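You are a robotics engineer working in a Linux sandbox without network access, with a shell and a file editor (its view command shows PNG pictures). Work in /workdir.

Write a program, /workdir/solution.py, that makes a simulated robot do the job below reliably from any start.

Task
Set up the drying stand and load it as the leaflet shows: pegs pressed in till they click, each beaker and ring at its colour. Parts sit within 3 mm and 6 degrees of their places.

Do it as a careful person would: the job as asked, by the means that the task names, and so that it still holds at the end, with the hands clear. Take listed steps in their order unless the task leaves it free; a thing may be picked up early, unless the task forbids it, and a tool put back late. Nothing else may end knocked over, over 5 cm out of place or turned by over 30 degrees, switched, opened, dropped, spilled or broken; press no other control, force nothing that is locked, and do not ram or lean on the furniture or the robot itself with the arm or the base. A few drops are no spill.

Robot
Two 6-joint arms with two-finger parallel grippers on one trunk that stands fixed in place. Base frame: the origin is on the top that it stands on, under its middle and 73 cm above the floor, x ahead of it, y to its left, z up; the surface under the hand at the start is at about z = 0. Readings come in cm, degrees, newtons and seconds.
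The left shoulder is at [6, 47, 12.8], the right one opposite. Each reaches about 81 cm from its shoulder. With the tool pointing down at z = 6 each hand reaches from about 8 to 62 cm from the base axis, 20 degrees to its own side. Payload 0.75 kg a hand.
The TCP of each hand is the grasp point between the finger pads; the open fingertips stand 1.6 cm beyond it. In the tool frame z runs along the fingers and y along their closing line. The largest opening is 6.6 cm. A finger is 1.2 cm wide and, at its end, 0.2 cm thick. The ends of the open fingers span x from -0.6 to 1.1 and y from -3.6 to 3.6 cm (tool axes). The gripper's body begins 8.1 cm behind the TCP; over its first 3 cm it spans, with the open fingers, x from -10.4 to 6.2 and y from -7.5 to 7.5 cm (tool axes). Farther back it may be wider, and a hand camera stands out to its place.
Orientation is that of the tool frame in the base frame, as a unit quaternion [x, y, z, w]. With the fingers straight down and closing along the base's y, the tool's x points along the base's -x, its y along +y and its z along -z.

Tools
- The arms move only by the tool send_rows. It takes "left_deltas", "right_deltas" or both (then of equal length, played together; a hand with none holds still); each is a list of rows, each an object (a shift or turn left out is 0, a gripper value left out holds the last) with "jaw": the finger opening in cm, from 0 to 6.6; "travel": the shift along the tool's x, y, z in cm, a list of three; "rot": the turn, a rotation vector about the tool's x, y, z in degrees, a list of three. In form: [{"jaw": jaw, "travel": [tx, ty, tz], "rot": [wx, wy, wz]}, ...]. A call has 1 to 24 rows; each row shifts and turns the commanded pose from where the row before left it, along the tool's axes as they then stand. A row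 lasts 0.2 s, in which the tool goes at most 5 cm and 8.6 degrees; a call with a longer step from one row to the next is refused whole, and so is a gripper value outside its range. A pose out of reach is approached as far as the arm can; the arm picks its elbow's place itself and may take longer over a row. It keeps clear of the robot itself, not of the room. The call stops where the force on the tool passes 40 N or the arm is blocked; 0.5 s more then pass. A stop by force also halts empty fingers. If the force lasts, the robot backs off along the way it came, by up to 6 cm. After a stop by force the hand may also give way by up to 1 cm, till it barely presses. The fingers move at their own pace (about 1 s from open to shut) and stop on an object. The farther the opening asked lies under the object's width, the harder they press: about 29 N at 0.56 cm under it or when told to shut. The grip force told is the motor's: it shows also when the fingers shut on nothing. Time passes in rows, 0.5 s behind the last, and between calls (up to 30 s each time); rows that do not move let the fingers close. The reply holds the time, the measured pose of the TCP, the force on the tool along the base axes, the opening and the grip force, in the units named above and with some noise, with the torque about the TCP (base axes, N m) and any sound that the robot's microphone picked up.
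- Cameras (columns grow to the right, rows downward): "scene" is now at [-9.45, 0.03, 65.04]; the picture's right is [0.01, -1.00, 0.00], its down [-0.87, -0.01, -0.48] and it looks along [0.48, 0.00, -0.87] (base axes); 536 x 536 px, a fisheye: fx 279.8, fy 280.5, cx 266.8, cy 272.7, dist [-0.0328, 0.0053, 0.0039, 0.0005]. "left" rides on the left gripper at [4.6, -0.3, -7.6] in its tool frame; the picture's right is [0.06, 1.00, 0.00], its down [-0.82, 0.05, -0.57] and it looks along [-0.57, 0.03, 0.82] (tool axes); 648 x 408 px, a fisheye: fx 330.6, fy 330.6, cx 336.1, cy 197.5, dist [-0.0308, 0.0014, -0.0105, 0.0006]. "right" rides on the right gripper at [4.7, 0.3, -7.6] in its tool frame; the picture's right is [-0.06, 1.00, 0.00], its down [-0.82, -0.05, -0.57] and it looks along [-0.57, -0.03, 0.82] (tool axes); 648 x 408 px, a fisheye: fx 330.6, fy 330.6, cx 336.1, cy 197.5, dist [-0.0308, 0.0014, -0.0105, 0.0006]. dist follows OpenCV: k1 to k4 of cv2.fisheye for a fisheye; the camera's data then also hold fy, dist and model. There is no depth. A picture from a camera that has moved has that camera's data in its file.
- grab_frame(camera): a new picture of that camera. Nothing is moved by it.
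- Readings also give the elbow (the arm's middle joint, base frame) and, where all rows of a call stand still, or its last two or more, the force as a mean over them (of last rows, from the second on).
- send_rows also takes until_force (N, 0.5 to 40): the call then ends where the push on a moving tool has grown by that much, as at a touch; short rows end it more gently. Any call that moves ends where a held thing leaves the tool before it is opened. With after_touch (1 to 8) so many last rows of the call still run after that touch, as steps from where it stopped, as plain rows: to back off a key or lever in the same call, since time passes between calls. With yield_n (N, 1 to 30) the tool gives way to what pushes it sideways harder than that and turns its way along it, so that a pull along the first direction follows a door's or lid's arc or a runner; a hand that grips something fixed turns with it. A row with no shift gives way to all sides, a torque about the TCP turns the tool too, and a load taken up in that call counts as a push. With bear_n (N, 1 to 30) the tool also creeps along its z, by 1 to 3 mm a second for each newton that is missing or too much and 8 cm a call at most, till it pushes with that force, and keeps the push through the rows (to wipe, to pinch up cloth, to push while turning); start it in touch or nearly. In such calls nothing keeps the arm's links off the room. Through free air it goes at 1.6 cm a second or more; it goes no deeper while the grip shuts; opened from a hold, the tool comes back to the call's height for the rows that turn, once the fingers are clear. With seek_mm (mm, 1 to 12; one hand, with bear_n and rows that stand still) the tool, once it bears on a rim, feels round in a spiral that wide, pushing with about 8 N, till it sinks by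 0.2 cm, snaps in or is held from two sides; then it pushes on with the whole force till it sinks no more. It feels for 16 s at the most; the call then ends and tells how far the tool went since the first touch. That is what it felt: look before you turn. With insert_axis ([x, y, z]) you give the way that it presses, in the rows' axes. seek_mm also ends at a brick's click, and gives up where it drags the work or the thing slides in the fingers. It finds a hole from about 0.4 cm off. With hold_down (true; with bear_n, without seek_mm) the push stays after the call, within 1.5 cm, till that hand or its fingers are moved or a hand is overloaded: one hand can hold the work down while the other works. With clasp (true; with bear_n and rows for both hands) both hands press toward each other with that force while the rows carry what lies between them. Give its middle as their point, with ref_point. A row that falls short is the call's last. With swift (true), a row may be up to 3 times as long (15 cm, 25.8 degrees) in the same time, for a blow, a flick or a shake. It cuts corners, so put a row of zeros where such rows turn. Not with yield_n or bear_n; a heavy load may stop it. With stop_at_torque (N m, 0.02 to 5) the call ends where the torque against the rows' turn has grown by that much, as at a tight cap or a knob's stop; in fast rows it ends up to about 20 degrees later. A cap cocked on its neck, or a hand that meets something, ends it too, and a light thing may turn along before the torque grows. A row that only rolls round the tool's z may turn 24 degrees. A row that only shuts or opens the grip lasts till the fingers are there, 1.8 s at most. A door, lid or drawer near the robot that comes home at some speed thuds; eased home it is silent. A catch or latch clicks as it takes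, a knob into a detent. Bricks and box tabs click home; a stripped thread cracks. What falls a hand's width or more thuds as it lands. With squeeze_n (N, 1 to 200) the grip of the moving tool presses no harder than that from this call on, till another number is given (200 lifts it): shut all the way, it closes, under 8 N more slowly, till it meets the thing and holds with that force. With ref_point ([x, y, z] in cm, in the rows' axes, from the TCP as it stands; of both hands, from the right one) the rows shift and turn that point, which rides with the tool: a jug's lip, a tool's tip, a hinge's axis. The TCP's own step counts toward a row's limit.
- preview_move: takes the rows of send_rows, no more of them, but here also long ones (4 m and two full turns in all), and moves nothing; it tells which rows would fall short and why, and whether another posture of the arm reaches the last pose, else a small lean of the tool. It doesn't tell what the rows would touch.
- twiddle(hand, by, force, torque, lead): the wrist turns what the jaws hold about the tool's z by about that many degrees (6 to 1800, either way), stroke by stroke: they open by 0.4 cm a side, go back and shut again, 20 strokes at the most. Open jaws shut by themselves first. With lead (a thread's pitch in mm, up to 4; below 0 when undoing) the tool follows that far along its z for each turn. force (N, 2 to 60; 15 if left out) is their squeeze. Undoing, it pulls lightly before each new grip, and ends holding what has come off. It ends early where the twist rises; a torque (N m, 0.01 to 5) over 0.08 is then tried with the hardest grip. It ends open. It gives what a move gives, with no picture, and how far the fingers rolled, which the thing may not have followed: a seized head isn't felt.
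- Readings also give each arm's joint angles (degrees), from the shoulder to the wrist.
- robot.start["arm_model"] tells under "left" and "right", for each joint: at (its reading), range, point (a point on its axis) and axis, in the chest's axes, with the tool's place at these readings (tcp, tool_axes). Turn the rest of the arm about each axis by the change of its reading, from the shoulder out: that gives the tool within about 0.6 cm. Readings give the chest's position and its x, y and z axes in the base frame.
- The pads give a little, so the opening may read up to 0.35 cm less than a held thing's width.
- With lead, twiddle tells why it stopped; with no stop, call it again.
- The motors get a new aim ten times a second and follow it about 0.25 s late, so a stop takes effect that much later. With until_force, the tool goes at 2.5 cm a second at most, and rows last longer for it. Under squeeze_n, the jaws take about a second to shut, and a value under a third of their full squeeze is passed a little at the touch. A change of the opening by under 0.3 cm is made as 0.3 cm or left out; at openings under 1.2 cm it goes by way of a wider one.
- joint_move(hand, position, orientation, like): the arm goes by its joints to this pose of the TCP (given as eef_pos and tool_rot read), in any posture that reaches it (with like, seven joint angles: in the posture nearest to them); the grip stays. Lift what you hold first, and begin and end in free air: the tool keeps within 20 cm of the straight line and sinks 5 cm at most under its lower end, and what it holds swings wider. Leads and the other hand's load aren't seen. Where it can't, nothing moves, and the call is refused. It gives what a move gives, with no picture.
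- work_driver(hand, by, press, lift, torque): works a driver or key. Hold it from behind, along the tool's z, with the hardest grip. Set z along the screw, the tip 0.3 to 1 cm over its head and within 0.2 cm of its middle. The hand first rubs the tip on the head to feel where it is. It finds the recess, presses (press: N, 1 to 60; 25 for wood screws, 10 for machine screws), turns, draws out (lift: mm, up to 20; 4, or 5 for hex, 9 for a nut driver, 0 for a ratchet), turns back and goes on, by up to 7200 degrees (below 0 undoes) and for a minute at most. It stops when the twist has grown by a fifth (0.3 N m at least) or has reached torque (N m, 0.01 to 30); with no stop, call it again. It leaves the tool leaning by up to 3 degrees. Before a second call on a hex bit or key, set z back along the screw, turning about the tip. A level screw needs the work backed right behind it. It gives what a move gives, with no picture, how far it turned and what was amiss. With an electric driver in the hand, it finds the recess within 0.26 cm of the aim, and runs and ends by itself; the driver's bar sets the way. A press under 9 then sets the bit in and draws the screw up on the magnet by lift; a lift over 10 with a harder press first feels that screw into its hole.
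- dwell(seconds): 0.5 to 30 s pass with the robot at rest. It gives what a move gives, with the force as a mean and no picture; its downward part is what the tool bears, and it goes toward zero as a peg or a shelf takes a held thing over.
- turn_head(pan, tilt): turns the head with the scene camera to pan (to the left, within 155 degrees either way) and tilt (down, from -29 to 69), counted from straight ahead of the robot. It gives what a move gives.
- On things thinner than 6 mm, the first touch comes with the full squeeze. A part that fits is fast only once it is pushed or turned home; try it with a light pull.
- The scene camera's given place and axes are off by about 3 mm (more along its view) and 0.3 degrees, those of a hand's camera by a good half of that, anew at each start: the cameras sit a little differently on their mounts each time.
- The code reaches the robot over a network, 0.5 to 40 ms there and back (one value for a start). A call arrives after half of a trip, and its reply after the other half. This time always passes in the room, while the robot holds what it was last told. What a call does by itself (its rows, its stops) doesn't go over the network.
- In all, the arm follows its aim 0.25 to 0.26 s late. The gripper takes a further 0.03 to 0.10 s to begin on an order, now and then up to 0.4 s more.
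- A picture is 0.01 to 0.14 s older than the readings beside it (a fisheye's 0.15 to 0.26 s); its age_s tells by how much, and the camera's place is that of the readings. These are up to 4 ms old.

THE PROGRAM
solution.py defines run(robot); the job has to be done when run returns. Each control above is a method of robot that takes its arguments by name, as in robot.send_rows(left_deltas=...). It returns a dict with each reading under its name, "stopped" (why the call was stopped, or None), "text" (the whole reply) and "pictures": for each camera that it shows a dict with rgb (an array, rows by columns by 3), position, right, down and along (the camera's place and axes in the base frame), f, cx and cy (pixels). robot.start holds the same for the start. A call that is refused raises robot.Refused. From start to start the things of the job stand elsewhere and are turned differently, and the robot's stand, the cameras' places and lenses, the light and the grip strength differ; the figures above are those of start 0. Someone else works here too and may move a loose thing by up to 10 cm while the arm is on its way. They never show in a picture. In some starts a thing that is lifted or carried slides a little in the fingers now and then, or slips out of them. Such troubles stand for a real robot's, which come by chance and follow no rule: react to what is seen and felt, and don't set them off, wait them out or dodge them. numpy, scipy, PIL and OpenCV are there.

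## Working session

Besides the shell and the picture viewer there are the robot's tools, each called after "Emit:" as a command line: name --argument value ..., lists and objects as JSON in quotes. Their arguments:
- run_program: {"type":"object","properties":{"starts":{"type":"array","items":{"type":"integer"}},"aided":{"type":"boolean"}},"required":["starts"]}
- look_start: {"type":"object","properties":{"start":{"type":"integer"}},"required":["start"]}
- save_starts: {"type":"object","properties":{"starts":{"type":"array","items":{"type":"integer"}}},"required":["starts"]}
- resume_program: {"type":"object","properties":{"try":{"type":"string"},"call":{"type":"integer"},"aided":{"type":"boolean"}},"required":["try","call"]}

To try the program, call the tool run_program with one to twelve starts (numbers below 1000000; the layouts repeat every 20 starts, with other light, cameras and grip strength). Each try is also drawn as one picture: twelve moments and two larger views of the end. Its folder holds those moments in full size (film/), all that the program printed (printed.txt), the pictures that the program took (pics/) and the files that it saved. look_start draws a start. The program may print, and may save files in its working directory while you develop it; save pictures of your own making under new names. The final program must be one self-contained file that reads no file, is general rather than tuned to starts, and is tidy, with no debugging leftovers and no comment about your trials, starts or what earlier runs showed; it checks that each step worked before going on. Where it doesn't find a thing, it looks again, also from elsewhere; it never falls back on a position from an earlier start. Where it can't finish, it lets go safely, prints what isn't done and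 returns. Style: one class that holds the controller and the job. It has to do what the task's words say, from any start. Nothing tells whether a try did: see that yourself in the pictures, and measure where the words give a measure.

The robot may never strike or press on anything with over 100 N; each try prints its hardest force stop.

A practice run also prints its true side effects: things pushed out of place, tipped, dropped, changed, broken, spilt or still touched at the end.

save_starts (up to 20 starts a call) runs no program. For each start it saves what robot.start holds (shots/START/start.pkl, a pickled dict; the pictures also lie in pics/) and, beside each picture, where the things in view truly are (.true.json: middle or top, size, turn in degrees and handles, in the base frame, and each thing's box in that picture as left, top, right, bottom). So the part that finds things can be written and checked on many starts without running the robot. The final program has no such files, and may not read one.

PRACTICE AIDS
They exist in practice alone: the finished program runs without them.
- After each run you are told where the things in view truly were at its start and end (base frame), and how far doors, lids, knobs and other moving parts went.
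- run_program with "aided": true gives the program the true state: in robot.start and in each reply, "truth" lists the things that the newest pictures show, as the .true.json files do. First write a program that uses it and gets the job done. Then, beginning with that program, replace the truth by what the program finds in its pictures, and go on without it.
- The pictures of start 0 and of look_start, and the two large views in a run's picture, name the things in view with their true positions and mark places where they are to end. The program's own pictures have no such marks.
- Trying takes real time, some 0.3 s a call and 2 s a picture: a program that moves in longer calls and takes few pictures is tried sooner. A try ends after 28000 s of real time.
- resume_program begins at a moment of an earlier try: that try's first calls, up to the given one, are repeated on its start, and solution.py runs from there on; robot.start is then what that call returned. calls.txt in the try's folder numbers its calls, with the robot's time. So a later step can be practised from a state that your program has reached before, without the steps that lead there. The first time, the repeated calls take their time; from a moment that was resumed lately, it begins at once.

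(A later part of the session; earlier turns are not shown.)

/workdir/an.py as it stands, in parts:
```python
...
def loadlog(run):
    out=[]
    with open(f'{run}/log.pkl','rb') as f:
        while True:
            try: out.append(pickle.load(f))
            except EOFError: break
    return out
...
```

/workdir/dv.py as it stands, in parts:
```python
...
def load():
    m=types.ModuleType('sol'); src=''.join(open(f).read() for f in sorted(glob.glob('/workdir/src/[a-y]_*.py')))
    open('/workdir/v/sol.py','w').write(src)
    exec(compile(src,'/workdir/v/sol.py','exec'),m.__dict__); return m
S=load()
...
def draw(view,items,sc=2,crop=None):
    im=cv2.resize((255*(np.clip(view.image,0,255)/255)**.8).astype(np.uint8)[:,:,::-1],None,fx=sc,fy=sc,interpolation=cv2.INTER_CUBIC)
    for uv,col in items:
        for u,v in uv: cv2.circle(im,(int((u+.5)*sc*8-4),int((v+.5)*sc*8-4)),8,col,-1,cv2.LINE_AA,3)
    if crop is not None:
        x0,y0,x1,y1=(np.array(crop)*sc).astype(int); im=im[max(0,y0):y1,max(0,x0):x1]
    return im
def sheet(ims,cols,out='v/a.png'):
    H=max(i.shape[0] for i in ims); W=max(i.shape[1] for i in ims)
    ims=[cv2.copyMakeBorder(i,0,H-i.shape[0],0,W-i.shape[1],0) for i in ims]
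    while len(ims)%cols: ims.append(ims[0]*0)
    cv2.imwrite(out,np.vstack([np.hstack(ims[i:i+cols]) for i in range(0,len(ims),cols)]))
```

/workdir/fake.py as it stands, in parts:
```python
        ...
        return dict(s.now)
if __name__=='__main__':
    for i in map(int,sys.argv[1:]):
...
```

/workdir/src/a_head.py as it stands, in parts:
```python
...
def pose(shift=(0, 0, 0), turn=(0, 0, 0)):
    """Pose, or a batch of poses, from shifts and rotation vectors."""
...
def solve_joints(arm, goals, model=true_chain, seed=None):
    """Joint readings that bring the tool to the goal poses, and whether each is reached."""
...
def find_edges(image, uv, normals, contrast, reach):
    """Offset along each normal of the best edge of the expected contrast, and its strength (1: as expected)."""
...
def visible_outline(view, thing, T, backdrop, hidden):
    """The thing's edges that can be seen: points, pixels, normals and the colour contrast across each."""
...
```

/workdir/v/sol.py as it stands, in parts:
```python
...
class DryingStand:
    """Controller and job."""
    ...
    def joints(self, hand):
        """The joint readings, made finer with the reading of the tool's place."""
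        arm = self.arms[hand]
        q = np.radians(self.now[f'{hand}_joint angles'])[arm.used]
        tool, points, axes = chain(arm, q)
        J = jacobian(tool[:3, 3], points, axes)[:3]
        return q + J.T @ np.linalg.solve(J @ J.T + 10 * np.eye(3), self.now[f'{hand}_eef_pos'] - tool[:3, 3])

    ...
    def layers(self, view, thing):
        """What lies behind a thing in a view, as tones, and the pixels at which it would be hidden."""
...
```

```bash
cd /workdir && head -75 runs/005_start3/printed.txt; cat > showfit.py <<'E'
"""showfit.py RUN [calls...] : overlays of the logged fits"""
from dv import *
def readfits(run):
    out=[]
    with open(f'{run}/fits.pkl','rb') as f:
        while True:
            try: out.append(pickle.load(f))
            except EOFError: return out
def newjob(run):
    st=loadlog(run)[0][3]; return S.DryingStand(types.SimpleNamespace(start=st))
def restore(run,job,e):
    v=types.SimpleNamespace(**e['view']); f=glob.glob(f"{run}/pics/{e['call']:03d}_*.png")[0]
    v.image=cv2.imread(f)[:,:,::-1]*e['gains'].astype(np.float32); v.maps={}; v.blind=np.unpackbits(e['blind'])[:v.image[...,0].size].reshape(v.image.shape[:2])>0
    things=job.supports+job.parts
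    for i,T in e['state'].items(): things[i].pose=T
    for h,l in e['loads'].items(): job.arms[h].load=things[l[0]] if l else None
    return v,things[e['index']]
def overlay(job,v,thing,T):
    back,hid=job.layers(v,thing); p,uv,n,c=S.visible_outline(v,thing,T,back,hid)
    if len(p)<2: return []
    o,s=S.find_edges(v.image.astype(np.float32),uv,n,c,2); g=(abs(o)<1.5)&(s>.15)
    return [(uv[g],(0,255,0)),(uv[~g],(0,0,255))]
if __name__=='__main__':
    run=glob.glob('runs/'+sys.argv[1]+'*')[0]; calls=list(map(int,sys.argv[2:])); job=newjob(run); F=readfits(run); ims=[]
    for c in calls:
        items=[]; txt=[]
        for e in F:
            if e['call']==c:
                v,thing=restore(run,job,e)
                if e['fit']['pose'] is not None: items+=overlay(job,v,thing,e['fit']['pose'])
                txt.append('%s %.2f/%d'%(thing.name,e['fit']['share'],e['fit']['count']))
        if not txt:
            im=cv2.resize(cv2.imread(glob.glob(f"{run}/pics/{c:03d}_*.png")[0]),None,fx=1.5,fy=1.5)
        else: im=draw(v,items,float(os.environ.get('SC',1.5)))
        cv2.putText(im,str(c)+' '+', '.join(txt)[:100],(5,im.shape[0]-8),0,.55,(0,255,255),2); ims.append(im)
    sheet(ims,int(os.environ.get('COLS',2)))
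E
grep -n "^\[" runs/005_start3/printed.txt | tail -4; python3 showfit.py 005 $(grep -o '^\[[0-9]* \(left\|right\)' runs/005_start3/printed.txt | tail -2 | tr -dc '0-9\n')
```

```text
[2 scene]
stand 0.9256756756756757 137 [28.9   3.47  0.  ] 164.1527457291175
peg tray 0.8867924528301887 47 [ 33.55 -26.86  -0.  ] 8.389363680541457
pink beaker 0.875 14 [37.29 23.28  0.7 ]
yellow beaker 0.8666666666666667 13 [38.63 38.88  0.7 ]
blue beaker 1.0 16 [37.37 30.72  0.7 ]
pink ring 0.9130434782608695 21 [29.11 31.21  0.7 ]
yellow ring 0.9565217391304348 22 [28.79 24.07  0.7 ]
blue ring 0.8695652173913043 20 [29.6  38.44  0.7 ]
tray 0.7894736842105263 30 [33.77 31.45  0.  ] -92.79486059325833
[5 left]
left calib 0.9961389961389961 258 [-0.77 14.28  0.64  0.92  0.47 -1.57]
[7 left]
left calib 0.9411764705882353 224 [-2.57  0.76  2.04  0.42 -0.23 -0.07]
[9 left]
left calib 1.0 243 [-0.19 -0.54  0.02  0.45  0.22 -0.13]
[11 left]
left calib 0.9032258064516129 224 [-0.56 -0.41  0.02 -0.33  0.08  0.05]
[13 left]
left calib 1.0 227 [-0.14  0.57  1.31 -0.09  0.26  0.03]
[15 left]
left calib 1.0 270 [-0.18 -0.72  0.33 -0.27  0.14  0.19]
[17 left]
left calib 0.9413919413919414 257 [ 0.05  1.15 -0.32  0.7   0.34  0.12]
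[19 left]
left calib 0.95578231292517 281 [ 0.06 -0.16 -0.06  0.02  0.08 -0.03]
[1.35 1.29 1.31 0.93 1.18 1.49 1.95 0.56] [-0.04  0.13 -0.1  -0.16  0.47  0.43  0.   -0.24 -0.41 -0.16 -0.44 -0.    0.83 -0.22 -0.47 -0.82  0.17  0.01 -0.04  0.24  0.07  0.29  0.6   0.  ]
[22 right]
right calib 0.990521327014218 209 [-17.01  -1.11  -0.23   1.09   5.59   3.72]
[24 right]
right calib 0.9927536231884058 274 [ 0.43  1.19  0.4   0.03 -0.09  0.12]
[26 right]
right calib 0.9357429718875502 233 [-0.18 -1.47 -0.5   0.04 -0.04 -0.25]
[28 right]
right calib 0.9646017699115044 218 [-1.91 -0.56  0.69  0.04  0.16 -0.22]
[30 right]
right calib 0.9910313901345291 221 [-0.17  0.73 -1.03 -0.09 -0.06 -0.2 ]
[32 right]
right calib 0.989247311827957 276 [ 1.22  0.62  0.49  0.11  0.13 -0.19]
[34 right]
right calib 0.9634146341463414 237 [ 0.05 -0.16  0.63 -0.11 -0.06  0.12]
[36 right]
right calib 0.9964539007092199 281 [-0.11  0.23  0.31  0.15  0.06  0.03]
[1.36 1.29 1.3  0.94 1.2  1.48 1.94 0.54 1.68 1.88 1.98 0.66 0.7  1.16 0.97 1.14] [-0.49 -0.13  0.03  1.25  0.08  0.61  0.    0.13 -0.06 -0.7  -0.13 -0.   -0.09 -0.83  0.6   0.58  0.09  0.1   0.1  -0.27 -0.62  1.22  0.36 -0.  ]
[38 right]
peg tray inspect 0.82 77 [ 33.2  -27.1   -0.03] [-0.31  0.1  -0.03]
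long peg inspect 0.09 6 [ 26.17 -22.33   2.3 ] [-0.04 -0.11 -0.  ]
long peg inspect 0.51 28 [ 31.77 -20.46   2.3 ] [-0.87  0.81 -0.  ]
long peg inspect 0.87 54 [ 38.03 -19.87   2.3 ] [-1.03  0.45 -0.  ]
short peg inspect 0.46 18 [ 25.67 -26.06   2.3 ] [-1.42  2.09  0.  ]
short peg inspect 1.00 49 [ 33.17 -27.06   2.3 ] [-0.35  0.14 -0.  ]
short peg inspect 0.36 17 [ 39.51 -25.97   2.3 ] [-0.44  0.28  0.  ]
brush inspect 0.25 3 [ 34.13 -34.34   0.7 ] [-0.41 -0.22 -0.  ]
after travel [0.42 0.88 6.87]
   settle [-0.67 -1.9  -0.68] [-0.06 -0.02  0.25  0.2  -0.2  -0.15]
   settle [-0.15  0.74  2.52] [-0.2  -0.7   0.25  0.2  -0.09 -0.25]
   settle [0.26 0.44 2.51] [ 0.2  -0.7  -0.25  0.18 -0.11 -0.15]
   settle [ 0.52 -0.07  2.36] [ 0.2  -0.7  -0.25  0.03 -0.08 -0.15]
   settle [ 0.85 -0.58  1.06] [-0.2  -0.7  -0.25  0.01  0.   -0.15]
   settle [-1.29  0.73 -0.52] [-0.2  -0.7   0.25  0.   -0.07 -0.05]
   settle [ 0.3  -0.47 -0.64] [ 0.2  -0.7   0.25 -0.   -0.05 -0.05]
   settle [ 0.3  -0.48 -0.64] [-0.2  -0.7   0.25 -0.   -0.05 -0.25]
after travel [-0.28  0.4   0.2 ]
   settle [-0.37 -0.33 -2.06] [ 0.1   0.7   0.25  0.2  -0.14 -0.23]
   settle [-0.23 -0.68 -1.08] [ 0.08  0.7   0.25  0.2   0.14 -0.23]
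   settle [0.47 0.17 1.77] [ 0.1   0.52  0.25  0.1   0.1  -0.23]
   settle [-2.54  1.45  2.16] [-0.2  -0.7  -0.25  0.02  0.16 -0.23]
   settle [ 2.05 -0.68  1.93] [ 0.2  -0.7   0.25 -0.01  0.1  -0.13]
   settle [-1.31 -0.91 -1.88] [-0.2  -0.7  -0.25  0.01  0.2  -0.13]
   settle [2.05 0.69 2.09] [ 0.2  -0.68  0.25  0.2   0.2  -0.25]
   settle [-1.37  0.64 -0.01] [-0.2  -0.66 -0.25 -0.01  0.2  -0.05]
after travel [ 2.21 -0.41 -2.47]
   settle [ 1.13 -2.15 -0.87] [-0.2   0.26  0.25  0.16 -0.2  -0.08]
   settle [-0.85  0.79  3.86] [-0.2  -0.7   0.25  0.2   0.2   0.22]
   settle [1.36 0.01 4.54] [ 0.2  -0.7  -0.    0.19  0.2   0.12]
42:[36 right]
44:[1.36 1.29 1.3  0.94 1.2  1.48 1.94 0.54 1.68 1.88 1.98 0.66 0.7  1.16 0.97 1.14] [-0.49 -0.13  0.03  1.25  0.08  0.61  0.    0.13 -0.06 -0.7  -0.13 -0.   -0.09 -0.83  0.6   0.58  0.09  0.1   0.1  -0.27 -0.62  1.22  0.36 -0.  ]
45:[38 right]
108:[101 left]Traceback (most recent call last):
  File "/workdir/showfit.py", line 29, in <module>
    v,thing=restore(run,job,e)
            ~~~~~~~^^^^^^^^^^^
  File "/workdir/showfit.py", line 12, in restore
    v=types.SimpleNamespace(**e['view']); f=glob.glob(f"{run}/pics/{e['call']:03d}_*.png")[0]
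                                            ~~~~~~~~~~~~~~~~~~~~~~~~~~~~~~~~~~~~~~~~~~~~~~^^^
IndexError: list index out of range
```

View /workdir/v/a.png

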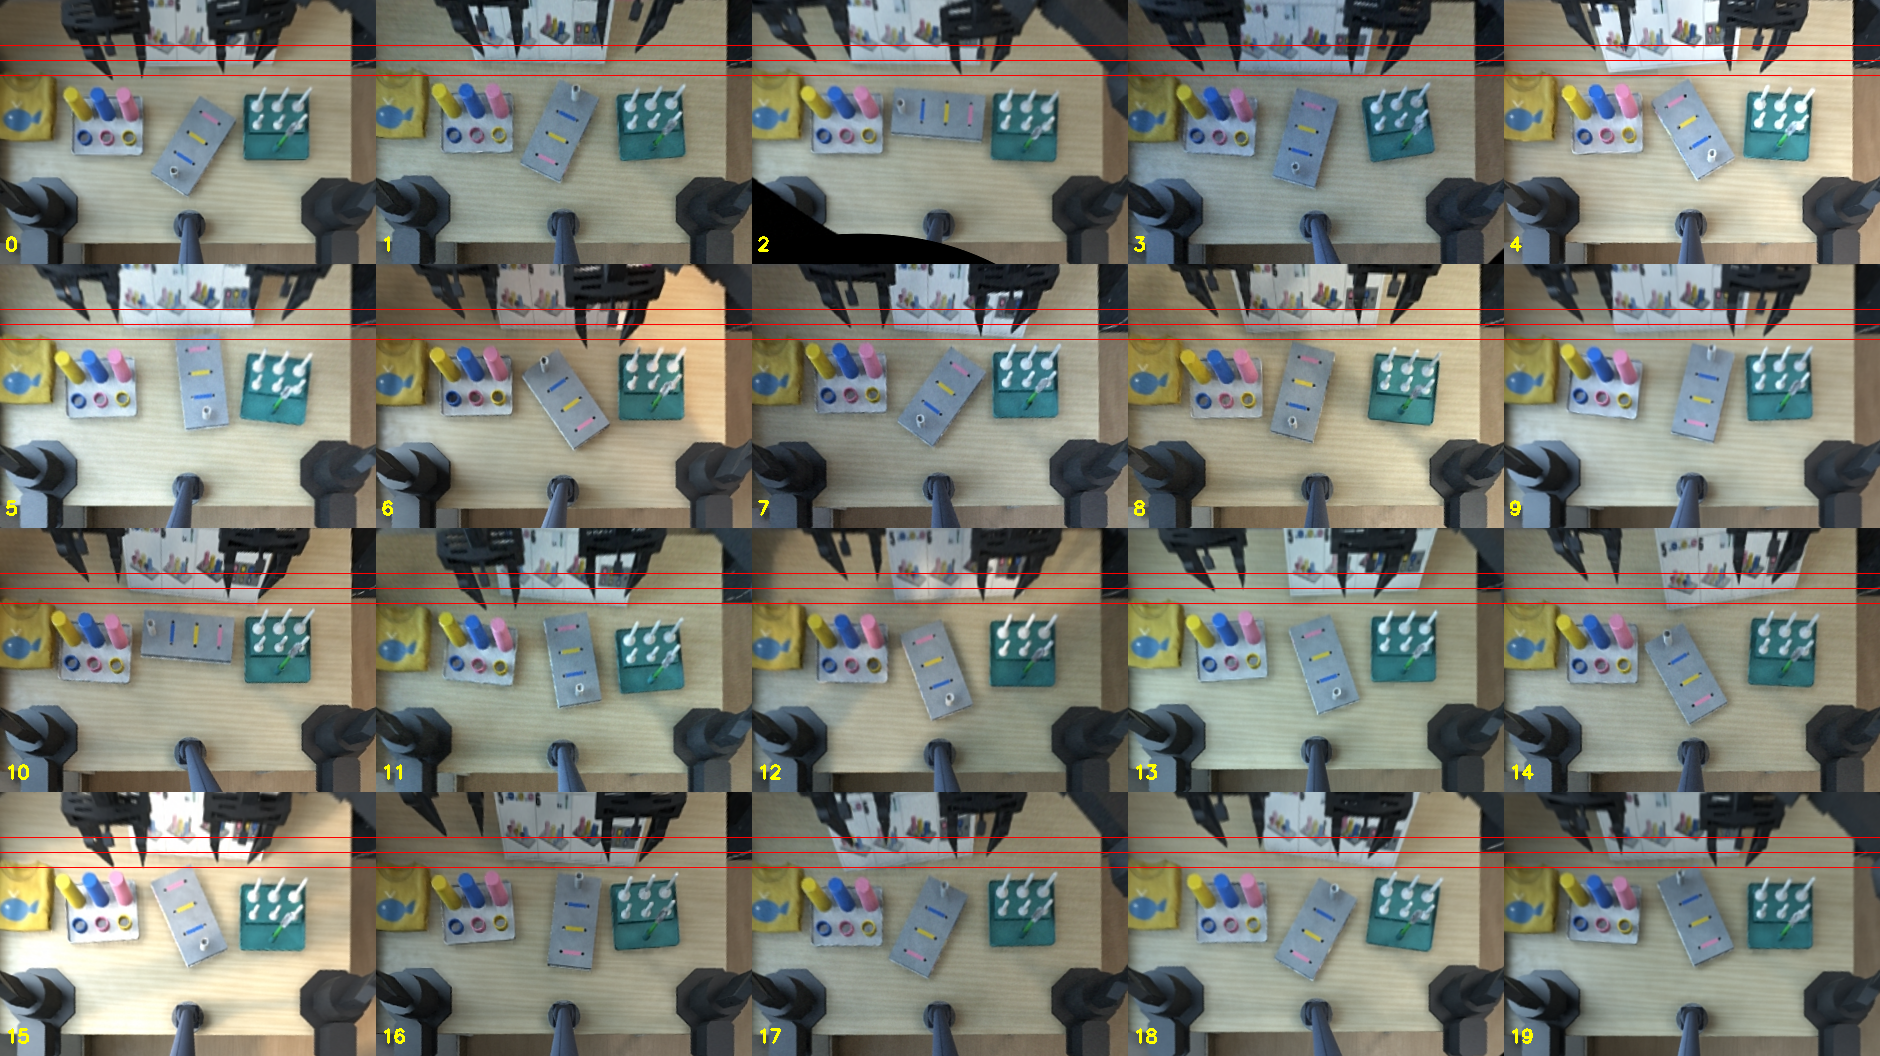

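```bash
cd /workdir && python3 - <<'E'
s=open('showfit.py').read()
s=s.replace('''f=glob.glob(f"{run}/pics/{e['call']:03d}_*.png")[0]''','''f=picfile(run,e['call'])''').replace('''glob.glob(f"{run}/pics/{c:03d}_*.png")[0]''','picfile(run,c)')
s=s.replace('def newjob','''import functools
@functools.cache
def picmap(run):
    files=sorted([f for f in glob.glob(f'{run}/pics/*.png') if not os.path.basename(f).startswith('000')],key=lambda f:int(os.path.basename(f).split('_')[0]))
    return dict(zip([n for n,name,kw,d in loadlog(run) if name=='grab_frame'],files))
def picfile(run,c): return picmap(run)[c]
def newjob''')
open('showfit.py','w').write(s)
E
ls runs/005_start3/pics | tr '\n' ' '; cat > cmdlog.py <<'E'
from dv import *
def cmdlog(run,h):
    log=loadlog(run); st=log[0][3]; job=S.DryingStand(types.SimpleNamespace(start=st)); arm=job.arms[h]
    T=S.pose(st[h+'_eef_pos'],S.Rotation.from_quat(st[h+'_tool_rot']).as_rotvec()); qc=job.joints(h); out=[]
    for n,name,kw,d in log[1:]:
        if h+'_deltas' in kw:
            for r in kw[h+'_deltas']:
                T=T@S.pose(r.get('travel',[0,0,0]),np.radians(r.get('rot',[0,0,0])))
            job.now=d; q=job.joints(h); qc=S.solve_joints(arm,T,S.chain,q)[0]
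            out.append((n,len(kw[h+'_deltas']),qc,q,d))
    return out
if __name__=='__main__':
    o=cmdlog(glob.glob('runs/'+sys.argv[1]+'*')[0],sys.argv[2]); pc,pq=o[0][2:4]
    for n,k,qc,q,d in o:
        print('%3d %2d'%(n,k),'dcmd',np.array2string(np.degrees(qc-pc),formatter={'float_kind':'{:6.2f}'.format}),'dq',np.array2string(np.degrees(q-pq),formatter={'float_kind':'{:6.2f}'.format}),'e',np.array2string(np.degrees(qc-q),formatter={'float_kind':'{:5.2f}'.format}),d[sys.argv[2]+'_ft_force']); pc,pq=qc,q
E
python3 cmdlog.py 005 right; python3 showfit.py 005 38 101
```

```text
000_left.json 000_left.png 000_right.json 000_right.png 000_scene.json 000_scene.png 002_scene.json 002_scene.png 006_left.json 006_left.png 009_left.json 009_left.png 011_left.json 011_left.png 014_left.json 014_left.png 016_left.json 016_left.png 019_left.json 019_left.png 021_left.json 021_left.png 024_left.json 024_left.png 028_right.json 028_right.png 030_right.json 030_right.png 033_right.json 033_right.png 035_right.json 035_right.png 038_right.json 038_right.png 040_right.json 040_right.png 043_right.json 043_right.png 045_right.json 045_right.png 048_right.json 048_right.png 123_left.json 123_left.png   3 11 dcmd [  0.00   0.00   0.00   0.00   0.00   0.00] dq [  0.00   0.00   0.00   0.00   0.00   0.00] e [ 0.54  0.12 -0.50 -0.29  0.78  0.69] [5.3, 4.6, 3.2]
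 21 14 dcmd [ 34.52  50.17 -39.97  -0.40 -19.40 -31.19] dq [ 35.20  49.30 -39.22  -0.90 -18.81 -30.00] e [-0.15  0.99 -1.25  0.20  0.20 -0.51] [-5.0, -11.1, -3.0]
 23 10 dcmd [ -7.01  12.11 -13.37   2.71   4.76 -52.94] dq [ -7.21  12.35 -13.84   2.70   4.78 -53.40] e [ 0.05  0.74 -0.78  0.22  0.17 -0.04] [-9.0, -14.0, -4.5]
 25  9 dcmd [ -6.07   7.19  -7.48  12.31   5.96 -36.78] dq [ -6.03   7.94  -8.83  12.19   6.45 -36.80] e [ 0.01 -0.00  0.58  0.34 -0.33 -0.02] [-12.2, -15.1, -4.1]
 27 11 dcmd [ -1.72 -21.89  44.36   5.39 -42.77  34.09] dq [ -1.60 -20.88  44.68   5.60 -42.94  33.60] e [-0.11 -1.01  0.25  0.13 -0.16  0.47] [8.6, 11.5, -1.5]
 29 11 dcmd [ 30.02 -19.96  26.73 -61.15 -18.78 106.16] dq [ 30.03 -20.27  27.00 -62.39 -18.50 107.70] e [-0.12 -0.69 -0.02  1.36 -0.44 -1.07] [2.1, 10.3, -1.3]
 31  9 dcmd [ -1.01  26.49 -43.06  19.06  38.87   6.83] dq [ -0.85  25.49 -42.51  19.81  38.19   6.10] e [-0.28  0.31 -0.57  0.61  0.24 -0.34] [-2.2, -13.0, -1.5]
 33 10 dcmd [ -8.91  17.91 -37.08   7.44  28.70  21.34] dq [ -8.93  18.23 -37.67   7.49  28.98  21.10] e [-0.26 -0.01  0.02  0.56 -0.04 -0.10] [-6.7, -19.8, -6.1]
 35 10 dcmd [ -9.00   5.66  -4.00   9.85  -0.21 -51.18] dq [ -9.27   5.73  -4.43  10.08   0.14 -51.10] e [ 0.01 -0.08  0.46  0.33 -0.39 -0.18] [-9.4, -17.6, -2.9]
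 37 12 dcmd [-24.47 -57.10  68.43  -0.78 -12.16 -29.78] dq [-24.31 -57.01  69.07  -0.16 -12.52 -29.70] e [-0.14 -0.17 -0.18 -0.30 -0.04 -0.26] [8.2, 5.8, 3.7]
 39 11 dcmd [ 24.17  37.86 -37.95  -0.55   1.21  56.48] dq [ 24.08  37.33 -37.86  -1.01   1.11  55.90] e [-0.06  0.36 -0.27  0.17  0.07  0.32] [-6.4, -12.2, -2.9]
 40  3 dcmd [ -0.14   0.23   4.56   0.39  -5.49   0.40] dq [  0.00   0.41   3.63   0.10  -5.08   0.80] e [-0.20  0.18  0.66  0.46 -0.34 -0.08] [0.7, 1.5, 4.4]
 41  2 dcmd [ -0.18  -0.85   0.43  -0.00   0.00  -0.00] dq [ -0.10   0.01   0.60  -0.00  -0.11   0.10] e [-0.28 -0.69  0.49  0.45 -0.23 -0.18] [4.8, 9.9, 1.9]
 42  2 dcmd [  0.46  -0.25  -0.57   0.00   0.01  -0.00] dq [  0.05   0.02  -0.03   0.02   0.02  -0.10] e [ 0.12 -0.95 -0.05  0.44 -0.24 -0.09] [-0.3, -0.5, -3.7]
 43  2 dcmd [ -0.00  -0.26  -0.05  -0.00  -0.00   0.00] dq [ -0.02   0.00  -0.04   0.15  -0.03  -0.00] e [ 0.14 -1.22 -0.06  0.28 -0.21 -0.09] [3.6, 6.7, -1.7]
 44  2 dcmd [ -0.46  -0.28   0.01   0.00  -0.00  -0.00] dq [  0.05  -0.18   0.04   0.02  -0.08   0.00] e [-0.37 -1.33 -0.10  0.26 -0.14 -0.09] [2.9, 4.9, -5.2]
 45  2 dcmd [ -0.12  -0.15   0.55   0.00  -0.00  -0.00] dq [ -0.29  -0.18  -0.02   0.00   0.07  -0.10] e [-0.20 -1.30  0.46  0.26 -0.21  0.01] [5.5, 11.0, -2.5]
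 46  2 dcmd [  0.57   0.00  -0.01  -0.01   0.00   0.00] dq [  0.22   0.00  -0.03   0.01  -0.03  -0.00] e [ 0.15 -1.31  0.48  0.25 -0.18  0.01] [4.8, 8.7, -2.8]
 47  2 dcmd [ -0.46  -0.00   0.05   0.00  -0.00  -0.00] dq [  0.00   0.00  -0.00   0.00  -0.00   0.20] e [-0.31 -1.31  0.53  0.25 -0.19 -0.19] [6.8, 13.6, -0.5]
 48  2 dcmd [ -0.06   0.00   0.05   0.00  -0.00  -0.00] dq [  0.00   0.00   0.00   0.00   0.00   0.00] e [-0.37 -1.31  0.57  0.25 -0.19 -0.19] [7.1, 14.0, -0.4]
 49 11 dcmd [  2.06   2.99  -6.90  -3.16 -12.87 -46.69] dq [  1.72   1.70  -6.57  -3.23 -12.47 -46.80] e [-0.02 -0.02  0.24  0.32 -0.59 -0.08] [-4.2, -9.5, -1.8]
 50  3 dcmd [ -0.07   0.87   4.81   0.17  -5.41   0.83] dq [ -0.05   0.54   4.52   0.02  -5.50   0.90] e [-0.04  0.31  0.52  0.47 -0.50 -0.15] [-0.7, -1.2, 3.7]
 51  2 dcmd [  0.00   0.16   0.06   0.00   0.00  -0.00] dq [  0.02   0.02   0.18   0.00  -0.28   0.00] e [-0.06  0.46  0.41  0.47 -0.22 -0.15] [-0.3, 1.7, 4.6]
 52  2 dcmd [  0.00  -0.01   0.15  -0.00  -0.00   0.00] dq [ -0.02   0.18   0.15   0.10   0.05   0.00] e [-0.05  0.27  0.41  0.37 -0.26 -0.14] [0.9, 1.8, 3.2]
 53  2 dcmd [ -0.34  -1.38  -0.52  -0.00  -0.01   0.00] dq [ -0.36   0.07  -0.04   0.08  -0.06  -0.00] e [-0.03 -1.17 -0.07  0.29 -0.22 -0.14] [1.3, 2.8, -3.6]
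 54  2 dcmd [  0.69  -0.24   0.54  -0.01   0.00   0.00] dq [  0.49  -0.06   0.05   0.03   0.06  -0.10] e [ 0.17 -1.36  0.42  0.25 -0.27 -0.04] [6.7, 13.6, -1.3]
 55  2 dcmd [ -0.62  -0.17  -0.54   0.01  -0.01  -0.00] dq [ -0.28  -0.34   0.02  -0.02  -0.41   0.00] e [-0.17 -1.18 -0.13  0.28  0.13 -0.04] [6.5, 14.4, -0.4]
 56  2 dcmd [  0.47   0.00   0.79  -0.00   0.00  -0.00] dq [  0.32  -0.02   0.66  -0.29  -0.03   0.30] e [-0.02 -1.16 -0.00  0.57  0.16 -0.34] [7.8, 15.3, -0.4]
 57  2 dcmd [ -0.55   0.00  -0.82   0.01  -0.00  -0.00] dq [ -0.37  -0.02  -0.29   0.21  -0.08  -0.20] e [-0.19 -1.14 -0.54  0.37  0.24 -0.14] [2.4, 8.0, -2.7]
 58  2 dcmd [  0.55  -0.00  -0.00  -0.01   0.00   0.00] dq [  0.23   0.01  -0.19   0.10   0.02  -0.10] e [ 0.13 -1.16 -0.35  0.26  0.22 -0.04] [1.7, 2.4, -6.3]
 59  8 dcmd [  2.91  14.04 -30.29   3.59  35.95 -16.77] dq [  3.14  11.89 -29.09   3.39  35.32 -16.40] e [-0.09  0.98 -1.55  0.47  0.85 -0.41] [-8.5, -19.1, -5.2]
 60  4 dcmd [ -0.22  -0.39   7.44  -0.02  -6.58  -0.13] dq [ -0.04   0.21   5.67  -0.01  -5.55  -0.30] e [-0.27  0.39  0.23  0.46 -0.18 -0.24] [-0.3, -0.2, 3.0]
 61  2 dcmd [ -0.21  -1.07   0.37  -0.00   0.01  -0.01] dq [ -0.28  -0.01   0.93  -0.09  -0.46  -0.30] e [-0.20 -0.67 -0.33  0.56  0.29  0.05] [7.7, 18.7, 2.5]
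 62  2 dcmd [  0.52  -0.42   0.01  -0.00  -0.01   0.00] dq [  0.24  -0.06   0.25   0.01  -0.17   0.10] e [ 0.08 -1.03 -0.57  0.54  0.46 -0.05] [9.6, 21.6, 1.6]
 63  2 dcmd [ -0.53  -0.46  -0.00   0.01  -0.00  -0.00] dq [ -0.17  -0.00  -0.55   0.01   0.55  -0.10] e [-0.29 -1.49 -0.02  0.53 -0.09  0.05] [0.5, 0.1, -5.6]
 64  2 dcmd [  0.44  -0.10  -0.63  -0.00   0.00   0.00] dq [ -0.03   0.02  -0.92   0.19   0.43   0.00] e [ 0.18 -1.62  0.27  0.34 -0.52  0.05] [0.4, 0.6, -5.9]
 65  2 dcmd [  0.01   1.56   0.76  -0.01   0.01  -0.00] dq [ -0.01   0.01   0.89  -0.10  -0.57  -0.10] e [ 0.20 -0.06  0.14  0.43  0.06  0.15] [1.3, 0.5, 0.8]
 66  2 dcmd [  0.03  -1.64   0.10   0.00  -0.02   0.00] dq [  0.01  -0.24  -0.17   0.00   0.36   0.00] e [ 0.22 -1.47  0.41  0.44 -0.31  0.15] [8.5, 18.2, 0.5]
 67  2 dcmd [  0.04   1.64  -0.68  -0.00  -0.00   0.01] dq [  0.04   0.29  -0.82  -0.02   0.08   0.20] e [ 0.22 -0.12  0.56  0.46 -0.39 -0.04] [-1.2, -3.7, 1.0]
 68  2 dcmd [  0.00   0.01   1.03  -0.00   0.01  -0.00] dq [  0.11  -0.00   0.89   0.00  -0.21  -0.10] e [ 0.11 -0.11  0.70  0.45 -0.18  0.05] [-3.4, -8.4, -0.9]
 69  7 dcmd [-10.42 -19.49  25.31   0.73 -12.15  -2.65] dq [-10.50 -18.08  25.50   0.80 -12.12  -2.50] e [ 0.18 -1.52  0.50  0.38 -0.21 -0.10] [9.5, 14.7, 2.2]
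 70  4 dcmd [  0.48   2.18   4.26  -0.40  -5.21   0.45] dq [  0.44   0.40   4.19  -0.18  -5.31   0.30] e [ 0.23  0.26  0.58  0.17 -0.10  0.05] [0.4, 0.8, 4.1]
 71  2 dcmd [ -0.44   0.27   0.25  -0.00  -0.00   0.00] dq [ -0.07   0.34   0.25  -0.02  -0.13  -0.10] e [-0.15  0.19  0.59  0.19  0.03  0.15] [0.2, 1.4, 3.9]
 72  2 dcmd [  0.43  -1.52   0.10  -0.00   0.01  -0.00] dq [  0.05   0.01   0.16   0.02  -0.04   0.10] e [ 0.23 -1.34  0.53  0.17  0.08  0.05] [7.8, 10.5, -1.4]
 73  2 dcmd [ -0.00  -0.16  -0.00   0.00   0.00  -0.00] dq [  0.09   0.02  -0.05  -0.00   0.05   0.10] e [ 0.14 -1.51  0.58  0.18  0.03 -0.05] [7.1, 10.7, -2.3]
 74  2 dcmd [ -0.42  -0.15   0.00   0.00  -0.00  -0.00] dq [ -0.01  -0.33   0.15  -0.00  -0.14   0.00] e [-0.28 -1.33  0.43  0.18  0.17 -0.05] [9.1, 14.6, -0.2]
 75  2 dcmd [ -0.09   1.50   0.02   0.00  -0.01   0.00] dq [ -0.14   0.02   0.17   0.02  -0.04   0.10] e [-0.23  0.15  0.28  0.16  0.20 -0.15] [3.1, 3.7, 3.6]
 76  2 dcmd [  0.43   0.00  -0.34  -0.00   0.00   0.00] dq [  0.01   0.01   0.01   0.00   0.00  -0.20] e [ 0.19  0.14 -0.07  0.16  0.20  0.05] [-3.4, -5.0, -0.8]
 77  2 dcmd [ -0.00   0.00  -0.16   0.00  -0.00   0.00] dq [  0.02   0.01  -0.01  -0.03  -0.01   0.00] e [ 0.17  0.13 -0.22  0.19  0.21  0.05] [-5.0, -8.9, -2.2]
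 78  2 dcmd [ -0.00  -0.00  -0.14  -0.00  -0.00   0.00] dq [  0.00  -0.01  -0.59   0.00   0.41   0.00] e [ 0.17  0.14  0.22  0.19 -0.20  0.05] [-6.4, -10.1, -1.0]
 79  9 dcmd [  5.55   5.69 -14.15  -6.74   4.93  43.46] dq [  5.68   5.53 -13.62  -6.37   4.51  43.30] e [ 0.03  0.30 -0.31 -0.18  0.21  0.21] [-7.0, -14.1, -2.7]
 80  3 dcmd [ -0.19   0.82   4.60  -0.46  -5.62   0.59] dq [ -0.03   0.59   4.17  -0.50  -5.29   0.90] e [-0.13  0.53  0.12 -0.13 -0.12 -0.10] [0.0, 1.1, 4.5]
 81  2 dcmd [ -0.22   0.20  -0.00   0.00   0.00  -0.00] dq [ -0.20   0.30  -0.01  -0.00  -0.30  -0.00] e [-0.15  0.43  0.12 -0.13  0.18 -0.10] [0.4, 0.1, 4.0]
 82  2 dcmd [  0.45  -1.65   0.36  -0.00   0.00   0.00] dq [  0.17  -0.02   0.10  -0.11   0.11  -0.10] e [ 0.13 -1.20  0.38 -0.03  0.07  0.01] [8.0, 15.9, -0.5]
 83  2 dcmd [ -0.48  -0.18   0.08   0.00   0.00  -0.00] dq [ -0.01  -0.27   0.66  -0.41  -0.25   0.30] e [-0.34 -1.11 -0.20  0.38  0.32 -0.30] [5.6, 13.2, -1.2]
 84  2 dcmd [  0.50   0.00  -0.81  -0.01   0.00   0.00] dq [  0.17   0.01  -0.24   0.12   0.06  -0.10] e [-0.00 -1.12 -0.77  0.26  0.27 -0.19] [1.7, 1.3, -6.2]
 85  2 dcmd [ -0.51   0.00  -0.13   0.01  -0.00  -0.00] dq [ -0.09  -0.04  -0.37  -0.03   0.05   0.10] e [-0.42 -1.08 -0.54  0.30  0.22 -0.30] [1.4, 1.7, -5.5]
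 86  2 dcmd [  0.00  -0.00   0.69   0.00  -0.00  -0.00] dq [ -0.10  -0.01   0.13   0.00   0.14  -0.10] e [-0.32 -1.07  0.02  0.29  0.08 -0.20] [1.8, 3.6, -3.7]
 87  2 dcmd [  0.40   1.48  -0.58  -0.00   0.00   0.00] dq [  0.05   0.38  -0.75   0.11   0.36  -0.00] e [ 0.03  0.03  0.20  0.18 -0.28 -0.19] [-6.2, -13.2, -2.6]
 88  2 dcmd [  0.00  -0.00   0.82   0.00   0.00  -0.00] dq [  0.07   0.01   0.53  -0.07  -0.28   0.00] e [-0.04  0.02  0.49  0.25 -0.00 -0.20] [2.5, 4.0, 3.8]
 89  9 dcmd [ 11.35 -26.03  32.65   2.14 -15.26 -20.31] dq [ 11.39 -25.20  33.18   1.66 -15.42 -20.10] e [-0.08 -0.81 -0.03  0.73  0.16 -0.40] [3.0, 12.3, 0.5]
 90  5 dcmd [ -0.13   3.19   3.60   0.16  -5.38   0.89] dq [ -0.02   1.98   3.39   0.34  -5.48   0.50] e [-0.20  0.40  0.18  0.55  0.26 -0.02] [0.4, 1.5, 5.3]
 91  2 dcmd [ -0.34   0.16   0.34   0.01  -0.00  -0.00] dq [ -0.13   0.13   0.36  -0.01  -0.00   0.20] e [-0.41  0.43  0.17  0.56  0.26 -0.22] [-0.1, 1.4, 2.7]
 92  2 dcmd [ -0.14   0.01  -0.73  -0.00  -0.00  -0.00] dq [ -0.21   0.11  -0.10  -0.10   0.10   0.20] e [-0.34  0.33 -0.46  0.67  0.16 -0.42] [-2.6, -9.2, -0.1]
 93  2 dcmd [  0.53  -0.00  -0.20  -0.01   0.00   0.01] dq [  0.07   0.01  -0.27  -0.01   0.02  -0.10] e [ 0.11  0.32 -0.39  0.67  0.14 -0.32] [-1.1, -9.9, -2.3]
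 94  2 dcmd [  0.06  -0.00   0.56   0.00   0.00  -0.00] dq [  0.13   0.05   0.33   0.01  -0.13   0.10] e [ 0.04  0.27 -0.16  0.66  0.27 -0.42] [-1.2, -2.8, -0.2]
 95  2 dcmd [ -0.50  -1.37  -0.66  -0.00  -0.01   0.00] dq [ -0.20  -0.19  -0.33   0.11   0.11  -0.20] e [-0.26 -0.91 -0.49  0.56  0.16 -0.22] [-0.6, 1.6, -7.2]
 96  2 dcmd [  0.49   1.48   0.57   0.00   0.01  -0.00] dq [  0.08   0.08  -0.01  -0.11  -0.00   0.20] e [ 0.14  0.49  0.10  0.66  0.17 -0.42] [0.2, -0.4, 4.2]
 97  2 dcmd [  0.04  -0.00   0.09   0.00  -0.00  -0.00] dq [  0.04   0.01   0.05   0.01  -0.04   0.10] e [ 0.14  0.48  0.14  0.65  0.20 -0.52] [0.5, 1.1, 4.5]
 98  2 dcmd [  0.00   0.00   0.07  -0.00   0.00   0.00] dq [  0.00   0.17   0.04   0.10   0.18  -0.40] e [ 0.13  0.31  0.16  0.55  0.03 -0.12] [-0.8, -3.2, 1.1]
 99 14 dcmd [-39.90 -38.07   5.58   4.63  47.16  15.70] dq [-40.33 -38.52   6.50   5.59  46.22  14.80] e [ 0.57  0.76 -0.77 -0.41  0.97  0.79] [5.6, 4.9, 4.3]
```

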